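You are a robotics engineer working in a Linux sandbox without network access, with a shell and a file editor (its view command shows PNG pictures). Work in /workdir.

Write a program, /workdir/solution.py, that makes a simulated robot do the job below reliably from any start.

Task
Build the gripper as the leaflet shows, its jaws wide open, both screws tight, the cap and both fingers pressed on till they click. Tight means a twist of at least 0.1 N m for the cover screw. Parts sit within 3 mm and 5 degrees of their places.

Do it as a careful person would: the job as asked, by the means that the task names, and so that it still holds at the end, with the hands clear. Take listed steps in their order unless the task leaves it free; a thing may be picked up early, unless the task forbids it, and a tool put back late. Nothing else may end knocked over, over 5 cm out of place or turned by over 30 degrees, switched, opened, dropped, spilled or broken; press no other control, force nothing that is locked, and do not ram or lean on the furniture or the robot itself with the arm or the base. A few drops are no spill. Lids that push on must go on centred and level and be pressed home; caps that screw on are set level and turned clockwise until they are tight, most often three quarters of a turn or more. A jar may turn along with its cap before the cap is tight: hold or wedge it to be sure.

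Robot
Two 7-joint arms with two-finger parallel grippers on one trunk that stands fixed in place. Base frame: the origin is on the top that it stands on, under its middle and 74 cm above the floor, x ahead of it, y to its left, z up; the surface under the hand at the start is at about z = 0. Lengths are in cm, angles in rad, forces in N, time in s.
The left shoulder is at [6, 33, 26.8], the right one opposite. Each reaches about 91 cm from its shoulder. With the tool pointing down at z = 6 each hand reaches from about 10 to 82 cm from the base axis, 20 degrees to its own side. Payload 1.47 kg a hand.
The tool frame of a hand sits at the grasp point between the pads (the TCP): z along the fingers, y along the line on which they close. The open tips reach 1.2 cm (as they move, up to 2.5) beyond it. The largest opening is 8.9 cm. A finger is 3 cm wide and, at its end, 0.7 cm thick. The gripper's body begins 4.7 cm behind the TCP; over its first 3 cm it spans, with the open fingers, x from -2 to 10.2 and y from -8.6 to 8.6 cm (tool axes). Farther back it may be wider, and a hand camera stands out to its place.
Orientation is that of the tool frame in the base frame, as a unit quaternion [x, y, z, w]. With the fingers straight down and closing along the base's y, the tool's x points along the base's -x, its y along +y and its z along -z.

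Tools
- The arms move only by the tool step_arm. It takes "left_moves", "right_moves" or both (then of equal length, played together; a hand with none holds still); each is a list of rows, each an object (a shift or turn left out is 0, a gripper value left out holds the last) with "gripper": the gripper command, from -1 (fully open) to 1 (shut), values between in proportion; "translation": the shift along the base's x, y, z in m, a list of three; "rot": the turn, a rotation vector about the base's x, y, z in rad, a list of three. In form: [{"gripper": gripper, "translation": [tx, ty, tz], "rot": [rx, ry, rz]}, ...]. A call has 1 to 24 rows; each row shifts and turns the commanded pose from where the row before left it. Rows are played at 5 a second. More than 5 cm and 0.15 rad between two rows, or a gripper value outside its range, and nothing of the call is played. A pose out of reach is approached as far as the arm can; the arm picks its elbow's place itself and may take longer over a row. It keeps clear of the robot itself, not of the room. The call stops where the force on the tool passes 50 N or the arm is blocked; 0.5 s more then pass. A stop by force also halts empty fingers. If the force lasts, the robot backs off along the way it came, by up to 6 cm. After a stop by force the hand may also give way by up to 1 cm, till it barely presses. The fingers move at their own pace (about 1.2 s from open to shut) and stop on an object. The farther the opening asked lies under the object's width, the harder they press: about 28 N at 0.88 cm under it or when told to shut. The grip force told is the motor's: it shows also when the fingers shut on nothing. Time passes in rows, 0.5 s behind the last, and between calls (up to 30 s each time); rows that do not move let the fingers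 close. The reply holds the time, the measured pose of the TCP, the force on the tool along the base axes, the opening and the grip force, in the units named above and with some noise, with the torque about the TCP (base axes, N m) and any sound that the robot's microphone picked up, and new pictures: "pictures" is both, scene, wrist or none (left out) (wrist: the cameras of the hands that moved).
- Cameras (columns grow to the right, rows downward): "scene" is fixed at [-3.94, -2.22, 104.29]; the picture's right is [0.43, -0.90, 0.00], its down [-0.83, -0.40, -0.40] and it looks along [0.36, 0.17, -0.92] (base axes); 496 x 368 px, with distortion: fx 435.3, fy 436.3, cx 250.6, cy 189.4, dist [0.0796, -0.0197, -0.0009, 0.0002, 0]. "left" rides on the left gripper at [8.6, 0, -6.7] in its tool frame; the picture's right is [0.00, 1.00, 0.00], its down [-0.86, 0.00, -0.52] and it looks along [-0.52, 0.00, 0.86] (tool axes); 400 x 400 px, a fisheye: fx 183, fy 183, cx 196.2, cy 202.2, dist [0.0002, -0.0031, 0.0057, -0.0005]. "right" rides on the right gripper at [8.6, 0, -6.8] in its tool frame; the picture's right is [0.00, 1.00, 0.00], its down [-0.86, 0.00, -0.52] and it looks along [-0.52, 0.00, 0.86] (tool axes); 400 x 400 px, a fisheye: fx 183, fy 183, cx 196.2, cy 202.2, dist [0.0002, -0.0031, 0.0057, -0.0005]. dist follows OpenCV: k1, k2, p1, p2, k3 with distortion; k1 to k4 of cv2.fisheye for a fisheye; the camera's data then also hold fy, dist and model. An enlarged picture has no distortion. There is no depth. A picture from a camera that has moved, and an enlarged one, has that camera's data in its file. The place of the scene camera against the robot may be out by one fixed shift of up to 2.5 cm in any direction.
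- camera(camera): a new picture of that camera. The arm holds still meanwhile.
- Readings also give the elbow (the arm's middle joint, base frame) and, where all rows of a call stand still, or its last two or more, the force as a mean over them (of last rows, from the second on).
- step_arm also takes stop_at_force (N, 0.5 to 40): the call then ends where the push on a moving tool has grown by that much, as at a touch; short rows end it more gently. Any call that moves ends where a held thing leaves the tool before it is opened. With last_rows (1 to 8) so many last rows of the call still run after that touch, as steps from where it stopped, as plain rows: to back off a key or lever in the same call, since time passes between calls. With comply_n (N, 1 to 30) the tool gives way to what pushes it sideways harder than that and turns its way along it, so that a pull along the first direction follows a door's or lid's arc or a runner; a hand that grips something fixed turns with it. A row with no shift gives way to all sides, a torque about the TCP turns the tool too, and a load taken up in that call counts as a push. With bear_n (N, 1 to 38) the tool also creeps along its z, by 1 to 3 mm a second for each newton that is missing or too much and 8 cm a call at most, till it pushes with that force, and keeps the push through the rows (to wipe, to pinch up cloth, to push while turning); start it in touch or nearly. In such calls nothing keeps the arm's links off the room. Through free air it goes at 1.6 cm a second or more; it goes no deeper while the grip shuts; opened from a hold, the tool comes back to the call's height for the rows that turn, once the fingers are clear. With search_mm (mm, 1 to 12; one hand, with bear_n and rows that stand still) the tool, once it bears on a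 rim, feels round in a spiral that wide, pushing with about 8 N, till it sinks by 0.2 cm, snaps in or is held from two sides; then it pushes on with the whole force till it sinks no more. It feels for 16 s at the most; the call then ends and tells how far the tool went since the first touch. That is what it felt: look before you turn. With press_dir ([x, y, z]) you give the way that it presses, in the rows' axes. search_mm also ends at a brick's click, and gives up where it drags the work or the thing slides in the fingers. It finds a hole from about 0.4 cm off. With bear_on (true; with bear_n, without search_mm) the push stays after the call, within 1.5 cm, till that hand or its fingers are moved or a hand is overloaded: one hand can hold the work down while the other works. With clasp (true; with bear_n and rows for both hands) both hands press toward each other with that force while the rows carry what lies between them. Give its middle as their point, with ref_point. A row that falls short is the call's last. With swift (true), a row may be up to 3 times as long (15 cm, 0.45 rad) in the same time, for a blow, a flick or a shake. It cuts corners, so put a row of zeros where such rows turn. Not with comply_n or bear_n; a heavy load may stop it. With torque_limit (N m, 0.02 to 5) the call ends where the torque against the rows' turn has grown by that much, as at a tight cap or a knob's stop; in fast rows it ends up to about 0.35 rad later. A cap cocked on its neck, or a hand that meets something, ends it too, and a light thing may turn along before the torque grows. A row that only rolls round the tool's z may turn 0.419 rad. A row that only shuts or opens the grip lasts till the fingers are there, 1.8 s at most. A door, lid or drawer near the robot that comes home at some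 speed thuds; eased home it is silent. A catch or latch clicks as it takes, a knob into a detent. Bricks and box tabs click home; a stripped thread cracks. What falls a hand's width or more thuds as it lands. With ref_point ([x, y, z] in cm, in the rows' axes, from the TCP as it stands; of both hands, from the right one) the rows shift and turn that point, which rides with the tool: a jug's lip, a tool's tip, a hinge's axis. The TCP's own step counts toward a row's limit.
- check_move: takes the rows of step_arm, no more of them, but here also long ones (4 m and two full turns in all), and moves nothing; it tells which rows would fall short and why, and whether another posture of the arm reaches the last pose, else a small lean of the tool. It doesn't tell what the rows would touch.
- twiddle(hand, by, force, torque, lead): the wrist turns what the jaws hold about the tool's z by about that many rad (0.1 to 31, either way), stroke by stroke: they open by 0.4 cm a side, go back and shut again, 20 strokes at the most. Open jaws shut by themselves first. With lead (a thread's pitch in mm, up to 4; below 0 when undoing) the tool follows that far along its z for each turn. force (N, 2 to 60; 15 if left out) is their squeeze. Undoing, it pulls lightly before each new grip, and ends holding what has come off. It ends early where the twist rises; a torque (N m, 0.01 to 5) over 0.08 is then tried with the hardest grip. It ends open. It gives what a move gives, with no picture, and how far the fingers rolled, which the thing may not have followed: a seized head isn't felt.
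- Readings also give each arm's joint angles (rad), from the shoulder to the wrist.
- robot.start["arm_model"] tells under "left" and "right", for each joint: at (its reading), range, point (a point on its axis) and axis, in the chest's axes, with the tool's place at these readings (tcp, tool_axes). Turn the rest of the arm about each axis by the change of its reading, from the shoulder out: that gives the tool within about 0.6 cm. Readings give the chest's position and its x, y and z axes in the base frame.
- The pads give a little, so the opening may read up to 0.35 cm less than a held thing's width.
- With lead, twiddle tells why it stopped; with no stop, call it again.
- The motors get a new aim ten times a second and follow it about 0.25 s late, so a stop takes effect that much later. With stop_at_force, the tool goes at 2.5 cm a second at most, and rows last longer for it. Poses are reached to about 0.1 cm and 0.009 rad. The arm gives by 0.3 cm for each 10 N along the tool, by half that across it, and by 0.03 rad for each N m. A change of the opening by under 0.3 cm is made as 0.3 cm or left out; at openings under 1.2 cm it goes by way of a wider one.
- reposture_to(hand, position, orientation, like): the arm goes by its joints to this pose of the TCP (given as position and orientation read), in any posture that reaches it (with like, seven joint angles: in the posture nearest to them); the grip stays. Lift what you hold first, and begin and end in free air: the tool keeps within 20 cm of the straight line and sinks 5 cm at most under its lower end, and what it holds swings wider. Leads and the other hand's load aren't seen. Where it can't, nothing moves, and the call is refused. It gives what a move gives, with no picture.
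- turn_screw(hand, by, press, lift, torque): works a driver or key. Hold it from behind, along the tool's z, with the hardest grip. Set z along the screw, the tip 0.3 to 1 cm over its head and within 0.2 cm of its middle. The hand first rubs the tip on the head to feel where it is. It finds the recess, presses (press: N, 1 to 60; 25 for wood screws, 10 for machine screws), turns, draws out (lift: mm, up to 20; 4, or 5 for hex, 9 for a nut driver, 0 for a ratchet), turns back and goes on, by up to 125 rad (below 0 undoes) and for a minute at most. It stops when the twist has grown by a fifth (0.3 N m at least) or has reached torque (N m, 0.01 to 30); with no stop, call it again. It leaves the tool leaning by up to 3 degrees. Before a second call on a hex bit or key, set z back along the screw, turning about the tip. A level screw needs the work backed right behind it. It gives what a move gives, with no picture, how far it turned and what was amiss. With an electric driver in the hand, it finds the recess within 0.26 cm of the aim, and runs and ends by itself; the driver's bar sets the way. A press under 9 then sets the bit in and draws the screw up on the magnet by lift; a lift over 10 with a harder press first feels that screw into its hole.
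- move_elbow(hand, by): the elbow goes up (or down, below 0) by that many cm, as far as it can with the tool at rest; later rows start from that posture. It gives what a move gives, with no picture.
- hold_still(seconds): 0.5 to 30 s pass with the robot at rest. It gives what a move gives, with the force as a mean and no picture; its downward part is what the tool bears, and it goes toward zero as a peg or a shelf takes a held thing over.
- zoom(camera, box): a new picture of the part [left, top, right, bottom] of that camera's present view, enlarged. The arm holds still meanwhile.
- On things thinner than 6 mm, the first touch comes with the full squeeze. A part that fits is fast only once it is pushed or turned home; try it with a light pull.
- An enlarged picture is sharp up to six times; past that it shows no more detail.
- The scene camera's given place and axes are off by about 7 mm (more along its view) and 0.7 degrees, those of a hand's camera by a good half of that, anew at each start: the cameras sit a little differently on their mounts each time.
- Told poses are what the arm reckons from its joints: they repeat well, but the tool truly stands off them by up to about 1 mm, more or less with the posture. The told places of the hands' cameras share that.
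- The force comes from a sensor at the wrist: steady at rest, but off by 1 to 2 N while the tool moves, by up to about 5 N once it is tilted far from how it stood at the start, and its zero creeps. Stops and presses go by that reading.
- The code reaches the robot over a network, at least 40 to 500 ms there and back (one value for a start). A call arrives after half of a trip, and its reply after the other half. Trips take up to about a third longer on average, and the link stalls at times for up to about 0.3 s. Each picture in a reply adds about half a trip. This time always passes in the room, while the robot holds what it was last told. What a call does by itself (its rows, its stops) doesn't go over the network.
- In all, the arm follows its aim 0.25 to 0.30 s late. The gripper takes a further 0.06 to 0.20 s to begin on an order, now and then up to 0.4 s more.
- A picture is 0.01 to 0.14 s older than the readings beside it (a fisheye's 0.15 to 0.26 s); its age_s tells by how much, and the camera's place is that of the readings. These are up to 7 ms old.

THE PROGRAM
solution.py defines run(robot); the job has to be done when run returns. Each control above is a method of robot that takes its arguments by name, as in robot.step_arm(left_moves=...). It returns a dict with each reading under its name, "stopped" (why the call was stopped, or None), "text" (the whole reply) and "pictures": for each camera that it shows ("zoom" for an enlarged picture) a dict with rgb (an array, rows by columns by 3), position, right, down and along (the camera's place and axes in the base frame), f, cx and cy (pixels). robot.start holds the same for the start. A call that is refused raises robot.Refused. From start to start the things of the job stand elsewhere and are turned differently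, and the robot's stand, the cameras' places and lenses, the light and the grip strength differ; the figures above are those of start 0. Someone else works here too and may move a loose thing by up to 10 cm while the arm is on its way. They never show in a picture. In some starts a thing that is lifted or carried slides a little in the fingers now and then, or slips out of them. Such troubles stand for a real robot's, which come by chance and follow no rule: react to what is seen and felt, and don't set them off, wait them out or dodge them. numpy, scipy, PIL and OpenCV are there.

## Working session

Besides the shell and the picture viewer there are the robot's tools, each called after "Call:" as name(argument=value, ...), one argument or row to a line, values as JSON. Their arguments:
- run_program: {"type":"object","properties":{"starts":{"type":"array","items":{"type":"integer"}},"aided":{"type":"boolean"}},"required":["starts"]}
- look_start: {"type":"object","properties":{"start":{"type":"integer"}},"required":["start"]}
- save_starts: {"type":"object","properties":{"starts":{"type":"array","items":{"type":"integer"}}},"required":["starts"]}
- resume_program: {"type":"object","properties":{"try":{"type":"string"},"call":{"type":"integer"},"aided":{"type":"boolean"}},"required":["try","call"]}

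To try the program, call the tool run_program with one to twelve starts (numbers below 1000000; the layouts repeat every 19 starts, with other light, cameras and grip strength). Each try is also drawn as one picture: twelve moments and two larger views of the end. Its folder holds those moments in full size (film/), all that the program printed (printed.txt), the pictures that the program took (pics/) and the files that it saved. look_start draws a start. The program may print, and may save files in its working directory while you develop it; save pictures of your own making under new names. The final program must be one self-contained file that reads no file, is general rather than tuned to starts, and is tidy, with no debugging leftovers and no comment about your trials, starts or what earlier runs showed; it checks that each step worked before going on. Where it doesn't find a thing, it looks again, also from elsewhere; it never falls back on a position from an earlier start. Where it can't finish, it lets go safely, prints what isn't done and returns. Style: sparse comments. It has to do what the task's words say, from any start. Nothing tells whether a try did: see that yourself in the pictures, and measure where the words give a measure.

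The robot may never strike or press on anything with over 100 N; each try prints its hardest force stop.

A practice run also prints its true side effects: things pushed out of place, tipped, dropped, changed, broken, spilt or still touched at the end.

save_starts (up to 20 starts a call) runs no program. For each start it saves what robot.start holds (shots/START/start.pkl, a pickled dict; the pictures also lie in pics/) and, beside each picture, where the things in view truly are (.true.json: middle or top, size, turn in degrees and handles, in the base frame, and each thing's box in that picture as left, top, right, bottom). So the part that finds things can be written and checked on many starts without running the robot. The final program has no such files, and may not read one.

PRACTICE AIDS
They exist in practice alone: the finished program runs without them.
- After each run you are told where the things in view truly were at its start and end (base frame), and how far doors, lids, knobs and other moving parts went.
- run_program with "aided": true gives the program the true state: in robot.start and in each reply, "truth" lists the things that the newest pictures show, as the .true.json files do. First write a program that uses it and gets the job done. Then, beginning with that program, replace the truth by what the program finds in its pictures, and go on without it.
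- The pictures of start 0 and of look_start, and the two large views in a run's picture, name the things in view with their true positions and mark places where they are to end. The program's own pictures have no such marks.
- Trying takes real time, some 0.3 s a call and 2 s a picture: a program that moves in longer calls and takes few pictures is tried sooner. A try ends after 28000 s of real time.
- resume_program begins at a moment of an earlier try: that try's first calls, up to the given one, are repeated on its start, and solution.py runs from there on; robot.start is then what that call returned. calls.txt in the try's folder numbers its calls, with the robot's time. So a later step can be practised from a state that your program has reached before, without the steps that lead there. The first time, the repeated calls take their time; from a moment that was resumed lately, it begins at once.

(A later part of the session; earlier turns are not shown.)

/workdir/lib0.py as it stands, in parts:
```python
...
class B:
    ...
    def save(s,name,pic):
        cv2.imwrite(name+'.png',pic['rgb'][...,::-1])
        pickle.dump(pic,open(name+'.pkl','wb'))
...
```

Call:
run_program(
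  starts=[76,77,78,79,80,81,82,83,84,85],
)

```text
start 76: the program ran to its end; ended at 2025 s after 922 calls; force stops 1, the hardest at 50 N; side effects: none; picture: runs/050_start76/film.png
truly, at the start (base frame, cm): gripper body middle [32.1, 8.5, 4.4], turned -102.0 degrees; toothed slide middle [29.8, 42.0, 2.6], turned -90.0 degrees; red finger pad middle [44.1, 18.5, 1.6], turned -158.0 degrees; toothed slide middle [21.5, 38.0, 2.2], turned -11.0 degrees; red finger pad middle [63.6, 38.5, 1.6], turned 138.0 degrees; brass pinion middle [14.6, -6.0, 1.3], turned -56.0 degrees; blue slotted cover middle [35.3, -13.5, 1.3], turned -90.0 degrees; flanged bush middle [34.9, -33.5, 0.8], turned 73.0 degrees; gripper finger middle [30.0, 22.2, 1.1], turned -112.0 degrees; gripper finger middle [41.9, 31.9, 1.9], turned -12.0 degrees; yellow shaft cap middle [22.3, 2.4, 0.7], turned 144.0 degrees; cover screw middle [41.4, 5.0, 0.4], turned 129.0 degrees; cover screw middle [22.6, 6.4, 0.4], turned -37.0 degrees; gripper leaflet middle [62.3, 7.4, 13.3], turned -90.0 degrees; jaw board middle [36.8, 36.5, 0.5], turned -90.0 degrees; cross screwdriver middle [44.3, -16.5, 2.4], turned -90.0 degrees
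truly, at the end (base frame, cm): gripper body middle [32.2, 8.5, 4.4], turned -102.0 degrees; toothed slide middle [31.8, 6.7, 6.7], turned 78.0 degrees; red finger pad middle [32.8, 11.6, 10.9], turned -103.0 degrees; toothed slide middle [32.5, 10.3, 6.7], turned -103.0 degrees; red finger pad middle [31.5, 5.3, 10.9], turned 76.0 degrees; blue slotted cover middle [32.2, 8.5, 6.5], turned 78.0 degrees; flanged bush middle [32.2, 8.5, 6.9], turned -58.0 degrees; gripper finger middle [31.3, 4.2, 9.3], turned 76.0 degrees; gripper finger middle [33.1, 12.7, 9.3], turned -103.0 degrees; yellow shaft cap middle [32.2, 8.5, 8.5], turned -167.0 degrees; cover screw middle [30.9, 2.7, 6.5], turned -83.0 degrees; cover screw middle [33.5, 14.4, 6.5], turned 24.0 degrees
While putting a finger in: the finger had to be laid down first.
The gripper is built.

start 77: the program ran to its end; ended at 1886 s after 976 calls; force stops 0; side effects: none; picture: runs/050_start77/film.png
truly, at the start (base frame, cm): gripper body middle [31.6, 7.5, 4.4], turned -85.0 degrees; toothed slide middle [27.5, 38.6, 2.6], turned -88.0 degrees; red finger pad middle [36.7, 23.5, 2.5], turned -124.0 degrees; toothed slide middle [47.1, -2.8, 1.7], turned -74.0 degrees; red finger pad middle [23.7, -2.8, 1.6], turned -38.0 degrees; brass pinion middle [43.2, 11.0, 1.3], turned -114.0 degrees; blue slotted cover middle [35.3, -18.5, 1.3], turned -90.0 degrees; flanged bush middle [23.6, -7.8, 0.8], turned 146.0 degrees; gripper finger middle [21.6, 42.3, 1.9], turned 150.0 degrees; gripper finger middle [31.5, 45.1, 1.9], turned 115.0 degrees; yellow shaft cap middle [21.4, -24.0, 0.7], turned 131.0 degrees; cover screw middle [37.4, -2.4, 0.4], turned 178.0 degrees; cover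 screw middle [22.2, 3.3, 0.4], turned 138.0 degrees; jaw board middle [34.7, 33.4, 0.5], turned -88.0 degrees; cross screwdriver middle [44.3, -21.5, 2.4], turned -90.0 degrees; cover board middle [36.8, -21.5, 0.9], turned -90.0 degrees
truly, at the end (base frame, cm): gripper body middle [31.7, 7.5, 4.4], turned -85.0 degrees; toothed slide middle [31.6, 9.2, 6.7], turned -85.0 degrees; red finger pad middle [31.5, 10.6, 10.9], turned -84.0 degrees; toothed slide middle [31.9, 5.6, 6.7], turned 95.0 degrees; red finger pad middle [32.0, 4.3, 10.9], turned 94.0 degrees; brass pinion middle [31.7, 7.5, 6.3], turned -46.0 degrees; blue slotted cover middle [31.7, 7.5, 6.5], turned -85.0 degrees; flanged bush middle [31.7, 7.5, 6.9], turned 66.0 degrees; gripper finger middle [32.1, 3.1, 9.3], turned 95.0 degrees; gripper finger middle [31.3, 11.7, 9.3], turned -84.0 degrees; yellow shaft cap middle [31.7, 7.5, 8.5], turned -84.0 degrees; cover screw middle [32.2, 1.5, 6.5], turned -76.0 degrees; cover screw middle [31.1, 13.5, 6.5], turned 80.0 degrees
While putting a slide in: no grip on the slide.
While putting a finger in: the finger had to be laid down first.
The gripper is built.

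start 78: the program ran to its end; ended at 1911 s after 1124 calls; force stops 1, the hardest at 50 N; side effects: none; picture: runs/050_start78/film.png
truly, at the start (base frame, cm): gripper body middle [23.7, 8.4, 4.4], turned -92.0 degrees; toothed slide middle [20.1, 37.4, 2.6], turned -91.0 degrees; red finger pad middle [10.9, 10.1, 1.6], turned -5.0 degrees; toothed slide middle [19.1, 48.8, 1.7], turned -130.0 degrees; red finger pad middle [33.5, 13.7, 1.6], turned 63.0 degrees; brass pinion middle [29.0, -5.1, 1.3], turned -102.0 degrees; blue slotted cover middle [25.3, -18.5, 1.3], turned -90.0 degrees; flanged bush middle [34.2, 0.4, 0.8], turned 77.0 degrees; gripper finger middle [30.1, 25.7, 1.9], turned -126.0 degrees; gripper finger middle [39.7, 9.7, 1.0], turned -102.0 degrees; yellow shaft cap middle [12.2, -39.7, 0.7], turned -121.0 degrees; cover screw middle [22.2, -33.9, 0.8], turned -113.0 degrees; cover screw middle [22.2, -42.6, 0.4], turned -170.0 degrees; gripper leaflet middle [52.3, 5.0, 13.3], turned -90.0 degrees; cross screwdriver middle [34.3, -21.5, 2.4], turned -90.0 degrees; jaw board middle [27.0, 31.8, 0.5], turned -91.0 degrees
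truly, at the end (base frame, cm): gripper body middle [23.6, 8.2, 4.4], turned -95.0 degrees; toothed slide middle [23.8, 10.0, 6.7], turned -95.0 degrees; red finger pad middle [23.9, 11.3, 10.9], turned -94.0 degrees; toothed slide middle [23.4, 6.4, 6.7], turned 85.0 degrees; red finger pad middle [23.3, 5.0, 10.9], turned 85.0 degrees; brass pinion middle [23.6, 8.2, 6.3], turned -22.0 degrees; blue slotted cover middle [23.6, 8.2, 6.5], turned -95.0 degrees; flanged bush middle [23.6, 8.2, 6.9], turned -90.0 degrees; gripper finger middle [23.2, 3.9, 9.3], turned 85.0 degrees; gripper finger middle [24.0, 12.5, 9.3], turned -95.0 degrees; yellow shaft cap middle [23.6, 8.2, 8.5], turned -73.0 degrees; cover screw middle [24.1, 14.2, 6.5], turned 69.0 degrees
While putting a slide in: the slide has moved.
While putting a slide in: the slide does not sit in its place.
While tightening the screws: a thing left the jaws.
While putting a cap in: no way to take the cap as it lay.
While putting a finger in: the finger had to be laid down first.
The gripper is built.

start 79: the program ran to its end; ended at 2421 s after 1240 calls; force stops 0; side effects: none; picture: runs/050_start79/film.png
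truly, at the start (base frame, cm): gripper body middle [28.8, 5.0, 4.4], turned -90.0 degrees; toothed slide middle [21.4, 37.4, 2.6], turned -82.0 degrees; red finger pad middle [39.5, 15.5, 1.6], turned -43.0 degrees; toothed slide middle [39.3, 48.7, 2.4], turned -51.0 degrees; red finger pad middle [36.4, -5.2, 1.6], turned -35.0 degrees; brass pinion middle [40.1, 0.9, 1.3], turned -111.0 degrees; blue slotted cover middle [30.3, -18.5, 1.3], turned -90.0 degrees; flanged bush middle [16.3, -21.5, 0.8], turned -8.0 degrees; gripper finger middle [31.9, 24.9, 1.9], turned 162.0 degrees; gripper finger middle [14.1, 26.5, 1.0], turned -164.0 degrees; yellow shaft cap middle [26.5, -5.4, 0.7], turned -101.0 degrees; cover screw middle [36.0, -13.0, 1.3], turned 45.0 degrees; cover screw middle [19.0, -37.2, 0.4], turned -117.0 degrees; gripper leaflet middle [56.8, 5.1, 13.3], turned -89.0 degrees; cross screwdriver middle [39.3, -21.5, 2.4], turned -90.0 degrees; jaw board middle [29.1, 32.9, 0.5], turned -82.0 degrees
truly, at the end (base frame, cm): gripper body middle [28.8, 5.1, 4.4], turned -90.0 degrees; toothed slide middle [28.8, 6.9, 6.7], turned -90.0 degrees; red finger pad middle [28.8, 8.2, 10.9], turned -90.0 degrees; toothed slide middle [28.8, 3.2, 6.7], turned 90.0 degrees; red finger pad middle [28.8, 1.8, 10.9], turned 90.0 degrees; brass pinion middle [28.8, 5.0, 6.3], turned -127.0 degrees; blue slotted cover middle [28.8, 5.1, 6.5], turned 90.0 degrees; flanged bush middle [28.8, 5.0, 6.9], turned -67.0 degrees; gripper finger middle [28.8, 9.4, 9.3], turned -90.0 degrees; gripper finger middle [28.8, 0.7, 9.3], turned 89.0 degrees; yellow shaft cap middle [28.8, 5.1, 8.5], turned -23.0 degrees; cover screw middle [28.8, 11.1, 6.5], turned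 49.0 degrees; cover screw middle [28.8, -0.9, 6.5], turned -62.0 degrees
While putting a slide in: a thing left the jaws.
While putting a screw in: no clear way.
While putting a screw in: no clear way.
While putting a screw in: no way to take the screw as it lay.
While putting a screw in: no way to take the screw as it lay.
While putting a screw in: no way to take the screw as it lay.
While putting a finger in: a thing left the jaws.
While putting a finger in: the finger had to be laid down first.
The gripper is built.

start 80: the program ran to its end; ended at 1946 s after 1013 calls; force stops 0; side effects: none; picture: runs/050_start80/film.png
truly, at the start (base frame, cm): gripper body middle [32.5, -3.0, 4.4], turned -102.0 degrees; toothed slide middle [22.1, 27.5, 2.6], turned -83.0 degrees; red finger pad middle [30.2, 11.4, 2.5], turned 167.0 degrees; toothed slide middle [26.7, 37.9, 1.7], turned -94.0 degrees; red finger pad middle [13.5, 23.5, 1.6], turned -60.0 degrees; brass pinion middle [18.6, -10.0, 1.3], turned 12.0 degrees; blue slotted cover middle [30.3, -28.5, 1.3], turned -90.0 degrees; flanged bush middle [18.8, -4.7, 0.8], turned -60.0 degrees; gripper finger middle [44.1, 11.3, 1.4], turned -56.0 degrees; gripper finger middle [38.8, -9.3, 1.0], turned -168.0 degrees; yellow shaft cap middle [7.5, -42.0, 0.7], turned -75.0 degrees; cover screw middle [40.1, -16.9, 0.4], turned -172.0 degrees; cover screw middle [26.8, -43.1, 1.3], turned -25.0 degrees; cross screwdriver middle [39.3, -31.5, 2.4], turned -90.0 degrees; cover board middle [31.8, -31.5, 0.9], turned -90.0 degrees; gripper leaflet middle [58.1, -6.7, 13.3], turned -89.0 degrees
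truly, at the end (base frame, cm): gripper body middle [32.6, -3.2, 4.4], turned -104.0 degrees; toothed slide middle [32.2, -4.9, 6.7], turned 76.0 degrees; red finger pad middle [33.4, -0.2, 10.9], turned -105.0 degrees; toothed slide middle [33.0, -1.5, 6.7], turned -105.0 degrees; red finger pad middle [31.8, -6.2, 10.9], turned 76.0 degrees; brass pinion middle [32.6, -3.2, 6.3], turned 43.0 degrees; blue slotted cover middle [32.6, -3.2, 6.5], turned -104.0 degrees; flanged bush middle [32.6, -3.2, 6.9], turned -171.0 degrees; gripper finger middle [33.7, 0.9, 9.3], turned -105.0 degrees; gripper finger middle [31.6, -7.3, 9.3], turned 76.0 degrees; yellow shaft cap middle [32.6, -3.2, 8.5], turned 43.0 degrees; cover screw middle [31.1, -9.0, 6.5], turned -101.0 degrees; cover screw middle [34.1, 2.6, 6.5], turned 55.0 degrees; hose chart middle [41.6, 87.0, 13.3], turned -90.0 degrees
While putting a screw in: the screw had to be laid down first.
While putting a cap in: no way to take the cap as it lay.
While putting a finger in: the finger had to be laid down first.
While putting a finger in: the finger had to be laid down first.
The gripper is built.

start 81: the program ran to its end; ended at 1724 s after 930 calls; force stops 0; side effects: none; picture: runs/050_start81/film.png
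truly, at the start (base frame, cm): gripper body middle [30.4, 1.2, 4.4], turned -74.0 degrees; toothed slide middle [29.8, 32.0, 2.6], turned -90.0 degrees; red finger pad middle [32.2, 15.1, 2.5], turned 131.0 degrees; toothed slide middle [41.5, 15.5, 2.6], turned -155.0 degrees; red finger pad middle [46.0, 46.1, 1.6], turned -134.0 degrees; brass pinion middle [48.5, -8.2, 1.3], turned 40.0 degrees; blue slotted cover middle [35.3, -23.5, 1.3], turned -90.0 degrees; flanged bush middle [39.4, -37.0, 1.7], turned -141.0 degrees; gripper finger middle [41.0, 37.9, 1.9], turned -13.0 degrees; gripper finger middle [19.7, 29.5, 1.0], turned 174.0 degrees; yellow shaft cap middle [40.2, -1.1, 0.7], turned -117.0 degrees; cover screw middle [19.2, -4.6, 0.4], turned -158.0 degrees; cover screw middle [17.0, -40.7, 0.4], turned -170.0 degrees; gripper leaflet middle [62.6, -0.5, 13.3], turned -89.0 degrees; jaw board middle [36.8, 26.5, 0.5], turned -90.0 degrees; cross screwdriver middle [44.3, -26.5, 2.4], turned -90.0 degrees
truly, at the end (base frame, cm): gripper body middle [30.4, 1.2, 4.4], turned -74.0 degrees; toothed slide middle [30.9, -0.5, 6.7], turned 106.0 degrees; red finger pad middle [29.6, 4.3, 10.9], turned -75.0 degrees; toothed slide middle [30.0, 3.0, 6.7], turned -75.0 degrees; red finger pad middle [31.3, -1.8, 10.9], turned 106.0 degrees; brass pinion middle [30.4, 1.2, 6.3], turned 70.0 degrees; blue slotted cover middle [30.4, 1.2, 6.5], turned -74.0 degrees; flanged bush middle [30.4, 1.2, 6.9], turned 110.0 degrees; gripper finger middle [29.3, 5.4, 9.3], turned -75.0 degrees; gripper finger middle [31.6, -2.9, 9.3], turned 106.0 degrees; yellow shaft cap middle [30.4, 1.2, 8.5], turned -58.0 degrees; cover screw middle [32.0, -4.5, 6.5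], turned -58.0 degrees; cover screw middle [28.8, 7.0, 6.5], turned 51.0 degrees
While putting a screw in: the screw had to be laid down first.
While putting a finger in: the finger had to be laid down first.
The gripper is built.

start 82: the program ran to its end; ended at 2007 s after 1059 calls; force stops 0; side effects: none; picture: runs/050_start82/film.png
truly, at the start (base frame, cm): gripper body middle [33.0, -0.3, 4.4], turned -99.0 degrees; toothed slide middle [28.0, 33.6, 2.6], turned -93.0 degrees; red finger pad middle [45.1, 29.2, 2.5], turned -134.0 degrees; toothed slide middle [44.4, -5.3, 1.7], turned 36.0 degrees; red finger pad middle [61.2, 32.8, 1.6], turned 131.0 degrees; brass pinion middle [45.9, 10.2, 1.3], turned 153.0 degrees; blue slotted cover middle [35.3, -23.5, 1.3], turned -90.0 degrees; flanged bush middle [34.9, -45.4, 0.8], turned -40.0 degrees; gripper finger middle [34.7, 41.1, 1.4], turned 87.0 degrees; gripper finger middle [18.6, 18.7, 1.0], turned 180.0 degrees; yellow shaft cap middle [53.2, -27.0, 0.7], turned 43.0 degrees; cover screw middle [21.0, -36.0, 0.4], turned 31.0 degrees; cover screw middle [22.6, -18.2, 0.8], turned -178.0 degrees; cross screwdriver middle [44.3, -26.5, 2.4], turned -90.0 degrees; cover board middle [36.8, -26.5, 0.9], turned -90.0 degrees; gripper leaflet middle [63.2, 2.6, 13.3], turned -90.0 degrees
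truly, at the end (base frame, cm): gripper body middle [33.0, -0.3, 4.4], turned -99.0 degrees; toothed slide middle [32.7, -2.1, 6.7], turned 82.0 degrees; red finger pad middle [33.5, 2.8, 10.9], turned -99.0 degrees; toothed slide middle [33.3, 1.4, 6.7], turned -99.0 degrees; red finger pad middle [32.5, -3.5, 10.9], turned 83.0 degrees; brass pinion middle [33.0, -0.3, 6.3], turned -170.0 degrees; blue slotted cover middle [33.0, -0.3, 6.5], turned -99.0 degrees; flanged bush middle [33.1, -0.3, 6.9], turned 103.0 degrees; gripper finger middle [33.7, 3.9, 9.3], turned -98.0 degrees; gripper finger middle [32.4, -4.6, 9.3], turned 82.0 degrees; yellow shaft cap middle [33.0, -0.3, 8.5], turned -16.0 degrees; cover screw middle [32.1, -6.3, 6.5], turned -92.0 degrees; cover screw middle [33.9, 5.6, 6.5], turned 47.0 degrees
While putting a screw in: the screw had to be laid down first.
While putting a finger in: the finger had to be laid down first.
While putting a finger in: the finger had to be laid down first.
The gripper is built.

start 83: the program ran to its end; ended at 1710 s after 974 calls; force stops 0; side effects: none; picture: runs/050_start83/film.png
truly, at the start (base frame, cm): gripper body middle [35.2, 6.4, 4.4], turned -77.0 degrees; toothed slide middle [27.3, 43.4, 2.6], turned -90.0 degrees; red finger pad middle [36.2, 32.2, 2.5], turned -171.0 degrees; toothed slide middle [34.7, 52.1, 2.3], turned 101.0 degrees; red finger pad middle [49.1, 13.1, 1.6], turned -116.0 degrees; brass pinion middle [21.6, -0.4, 1.3], turned -108.0 degrees; blue slotted cover middle [33.4, -13.3, 1.3], turned -89.0 degrees; flanged bush middle [24.8, 18.5, 0.8], turned -21.0 degrees; gripper finger middle [47.5, 19.9, 1.0], turned -62.0 degrees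; gripper finger middle [23.7, 9.7, 1.0], turned 33.0 degrees; yellow shaft cap middle [56.1, -25.1, 0.7], turned -60.0 degrees; cover screw middle [26.0, -5.4, 1.3], turned 95.0 degrees; cover screw middle [18.3, -8.0, 0.4], turned 78.0 degrees; gripper leaflet middle [63.1, 8.3, 13.3], turned -90.0 degrees; jaw board middle [34.4, 38.0, 0.5], turned -90.0 degrees; cross screwdriver middle [42.5, -16.2, 2.4], turned -89.0 degrees
truly, at the end (base frame, cm): gripper body middle [35.3, 6.5, 4.4], turned -77.0 degrees; toothed slide middle [35.7, 4.7, 6.7], turned 103.0 degrees; red finger pad middle [34.6, 9.6, 10.9], turned -77.0 degrees; toothed slide middle [34.9, 8.2, 6.7], turned -77.0 degrees; red finger pad middle [36.1, 3.4, 11.0], turned 103.0 degrees; brass pinion middle [35.3, 6.5, 6.3], turned -74.0 degrees; blue slotted cover middle [35.3, 6.5, 6.5], turned -77.0 degrees; flanged bush middle [35.3, 6.5, 6.9], turned -140.0 degrees; gripper finger middle [34.3, 10.7, 9.3], turned -77.0 degrees; gripper finger middle [36.3, 2.2, 9.3], turned 103.0 degrees; yellow shaft cap middle [35.3, 6.5, 8.5], turned 31.0 degrees; cover screw middle [36.6, 0.6, 6.5], turned -84.0 degrees; cover screw middle [33.9, 12.3, 6.5], turned 61.0 degrees
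While putting a finger in: the finger had to be laid down first.
The gripper is built.

start 84: the program ran to its end; ended at 1892 s after 1050 calls; force stops 0; side effects: none; picture: runs/050_start84/film.png
truly, at the start (base frame, cm): gripper body middle [37.5, -22.3, 4.4], turned -92.0 degrees; toothed slide middle [29.8, 12.0, 2.6], turned -90.0 degrees; red finger pad middle [38.8, -11.8, 1.6], turned -134.0 degrees; toothed slide middle [11.3, 2.1, 1.7], turned 87.0 degrees; red finger pad middle [37.4, 18.4, 2.5], turned -71.0 degrees; brass pinion middle [22.9, -54.5, 1.9], turned -114.0 degrees; blue slotted cover middle [35.3, -43.5, 1.3], turned -90.0 degrees; flanged bush middle [39.9, -54.0, 1.7], turned 99.0 degrees; gripper finger middle [19.9, -15.0, 1.0], turned 145.0 degrees; gripper finger middle [21.1, -4.6, 1.0], turned -118.0 degrees; yellow shaft cap middle [20.5, -62.4, 0.7], turned 114.0 degrees; cover screw middle [28.6, -27.3, 0.4], turned -17.0 degrees; cover screw middle [16.0, -55.6, 0.4], turned 64.0 degrees; jaw board middle [36.8, 6.5, 0.5], turned -90.0 degrees; gripper leaflet middle [61.5, -20.7, 13.3], turned -90.0 degrees; cover board middle [36.8, -46.5, 0.9], turned -90.0 degrees
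truly, at the end (base frame, cm): gripper body middle [37.6, -22.3, 4.4], turned -92.0 degrees; toothed slide middle [37.7, -20.5, 6.7], turned -92.0 degrees; red finger pad middle [37.5, -25.5, 10.9], turned 89.0 degrees; toothed slide middle [37.5, -24.2, 6.7], turned 88.0 degrees; red finger pad middle [37.7, -19.1, 10.9], turned -91.0 degrees; brass pinion middle [37.6, -22.3, 6.3], turned -57.0 degrees; blue slotted cover middle [37.6, -22.3, 6.5], turned -92.0 degrees; flanged bush middle [37.6, -22.3, 6.9], turned 143.0 degrees; gripper finger middle [37.7, -17.9, 9.3], turned -91.0 degrees; gripper finger middle [37.5, -26.7, 9.3], turned 88.0 degrees; yellow shaft cap middle [37.6, -22.3, 8.5], turned -110.0 degrees; cover screw middle [37.7, -16.3, 6.5], turned 55.0 degrees; cover screw middle [37.4, -28.3, 6.5], turned -80.0 degrees; hose chart middle [46.6, 72.0, 13.3], turned -90.0 degrees; air test panel middle [26.3, 72.0, 2.1], turned -90.0 degrees
While putting a slide in: the slide has moved.
While putting a pinion in: a thing left the jaws.
While tightening the screws: the screwdriver had to be laid down first.
While putting a finger in: the finger had to be laid down first.
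The gripper is built.

start 85: the program ran to its end; ended at 1651 s after 988 calls; force stops 0; side effects: none; picture: runs/050_start85/film.png
truly, at the start (base frame, cm): gripper body middle [34.0, 0.3, 4.4], turned -97.0 degrees; toothed slide middle [28.0, 29.2, 2.6], turned -88.0 degrees; red finger pad middle [33.7, 31.2, 2.5], turned 162.0 degrees; toothed slide middle [22.4, 8.1, 1.7], turned 54.0 degrees; red finger pad middle [31.9, -10.1, 1.6], turned -140.0 degrees; brass pinion middle [26.8, -44.6, 1.3], turned -144.0 degrees; blue slotted cover middle [35.3, -23.5, 1.3], turned -90.0 degrees; flanged bush middle [13.2, -14.2, 0.8], turned -165.0 degrees; gripper finger middle [44.9, 7.5, 1.0], turned -92.0 degrees; gripper finger middle [20.4, 33.0, 1.0], turned -95.0 degrees; yellow shaft cap middle [47.6, -7.1, 0.7], turned -61.0 degrees; cover screw middle [26.2, -1.2, 0.4], turned 6.0 degrees; cover screw middle [23.2, -10.5, 0.4], turned -137.0 degrees; jaw board middle [35.1, 24.0, 0.5], turned -88.0 degrees; gripper leaflet middle [61.5, 0.4, 13.3], turned -90.0 degrees; cross screwdriver middle [44.3, -26.5, 2.4], turned -90.0 degrees
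truly, at the end (base frame, cm): gripper body middle [34.1, 0.3, 4.4], turned -97.0 degrees; toothed slide middle [34.3, 2.1, 6.7], turned -96.0 degrees; red finger pad middle [33.6, -2.9, 10.9], turned 84.0 degrees; toothed slide middle [33.8, -1.5, 6.7], turned 83.0 degrees; red finger pad middle [34.5, 3.5, 10.9], turned -97.0 degrees; blue slotted cover middle [34.1, 0.3, 6.5], turned -97.0 degrees; flanged bush middle [34.1, 0.3, 6.9], turned 105.0 degrees; gripper finger middle [34.6, 4.6, 9.3], turned -96.0 degrees; gripper finger middle [33.5, -4.0, 9.3], turned 83.0 degrees; yellow shaft cap middle [34.1, 0.3, 8.5], turned 95.0 degrees; cover screw middle [34.8, 6.2, 6.5], turned 48.0 degrees; cover screw middle [33.3, -5.7, 6.5], turned -95.0 degrees
While putting a slide in: a thing left the jaws.
While putting a finger in: the finger has shifted in the jaws.
The gripper is built.
```

View /workdir/runs/050_start78/film.png

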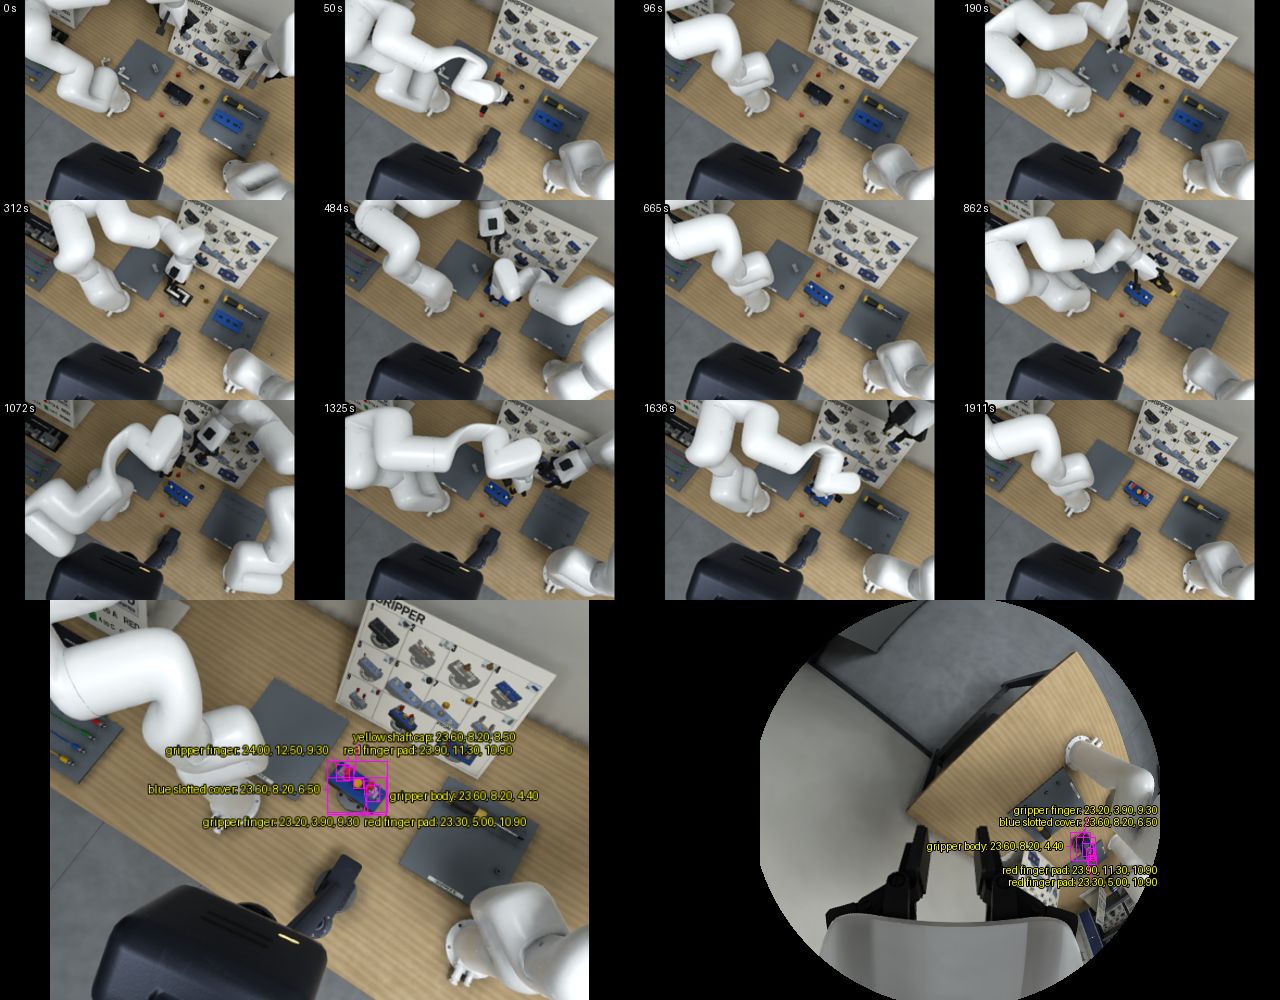

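```bash
cd /workdir; ls runs/050_start78 runs/050_start78/film; ls runs/050_start78/pics | tail -8; head -5 runs/050_start78/calls.txt; for s in 76 78; do echo == $s; grep -n -i -E "stopp|force on" runs/050_start$s/calls.txt | head -5; done
```

```text
runs/050_start78:
calls.txt
film
film.png
pics
printed.txt
solution.py

runs/050_start78/film:
00_0s.png
01_50s.png
02_96s.png
03_190s.png
04_312s.png
05_484s.png
06_665s.png
07_862s.png
08_1072s.png
09_1325s.png
10_1636s.png
11_1911s.png
976_zoom.json
976_zoom.png
982_zoom.json
982_zoom.png
984_zoom.json
984_zoom.png
990_zoom.json
990_zoom.png
1 2.1 s reposture_to
2 4.1 s reposture_to
3 5.2 s reposture_to
4 6.5 s reposture_to
5 6.6 s zoom
== 76
== 78
```

```bash
cd /workdir; cat > lastpics.py <<'E'
import sys,glob,os
from PIL import Image, ImageDraw
runs=sys.argv[2:]; n=int(sys.argv[1])
W=400
out=Image.new('RGB',(W*n*(2 if len(runs)>3 and n<3 else 1),W*(-(-len(runs)//2) if len(runs)>3 and n<3 else len(runs))))
for r,run in enumerate(runs):
    fs=sorted(glob.glob(f'runs/{run}/pics/*_zoom.png'),key=lambda f:int(os.path.basename(f).split('_')[0]))[-n:]
    for k,f in enumerate(fs):
        im=Image.open(f).convert('RGB').resize((W,W)); ImageDraw.Draw(im).text((4,4),run+' '+os.path.basename(f),fill=(255,255,0))
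        out.paste(im,((k+n*(r%2))*W,r//2*W) if len(runs)>3 and n<3 else (k*W,r*W))
out.save('v/last.png')
E
python3 lastpics.py 3 050_start78 049_start48 050_start76; tail -12 runs/050_start78/calls.txt
```

```text
1112 1893.6 s reposture_to
1113 1896.4 s reposture_to
1114 1898.1 s step_arm
1115 1899.3 s reposture_to
1116 1899.5 s zoom
1117 1901.4 s reposture_to
1118 1903.2 s reposture_to
1119 1903.3 s zoom
1120 1905.7 s reposture_to
1121 1905.8 s zoom
1122 1908.8 s reposture_to
1123 1911.2 s reposture_to
```

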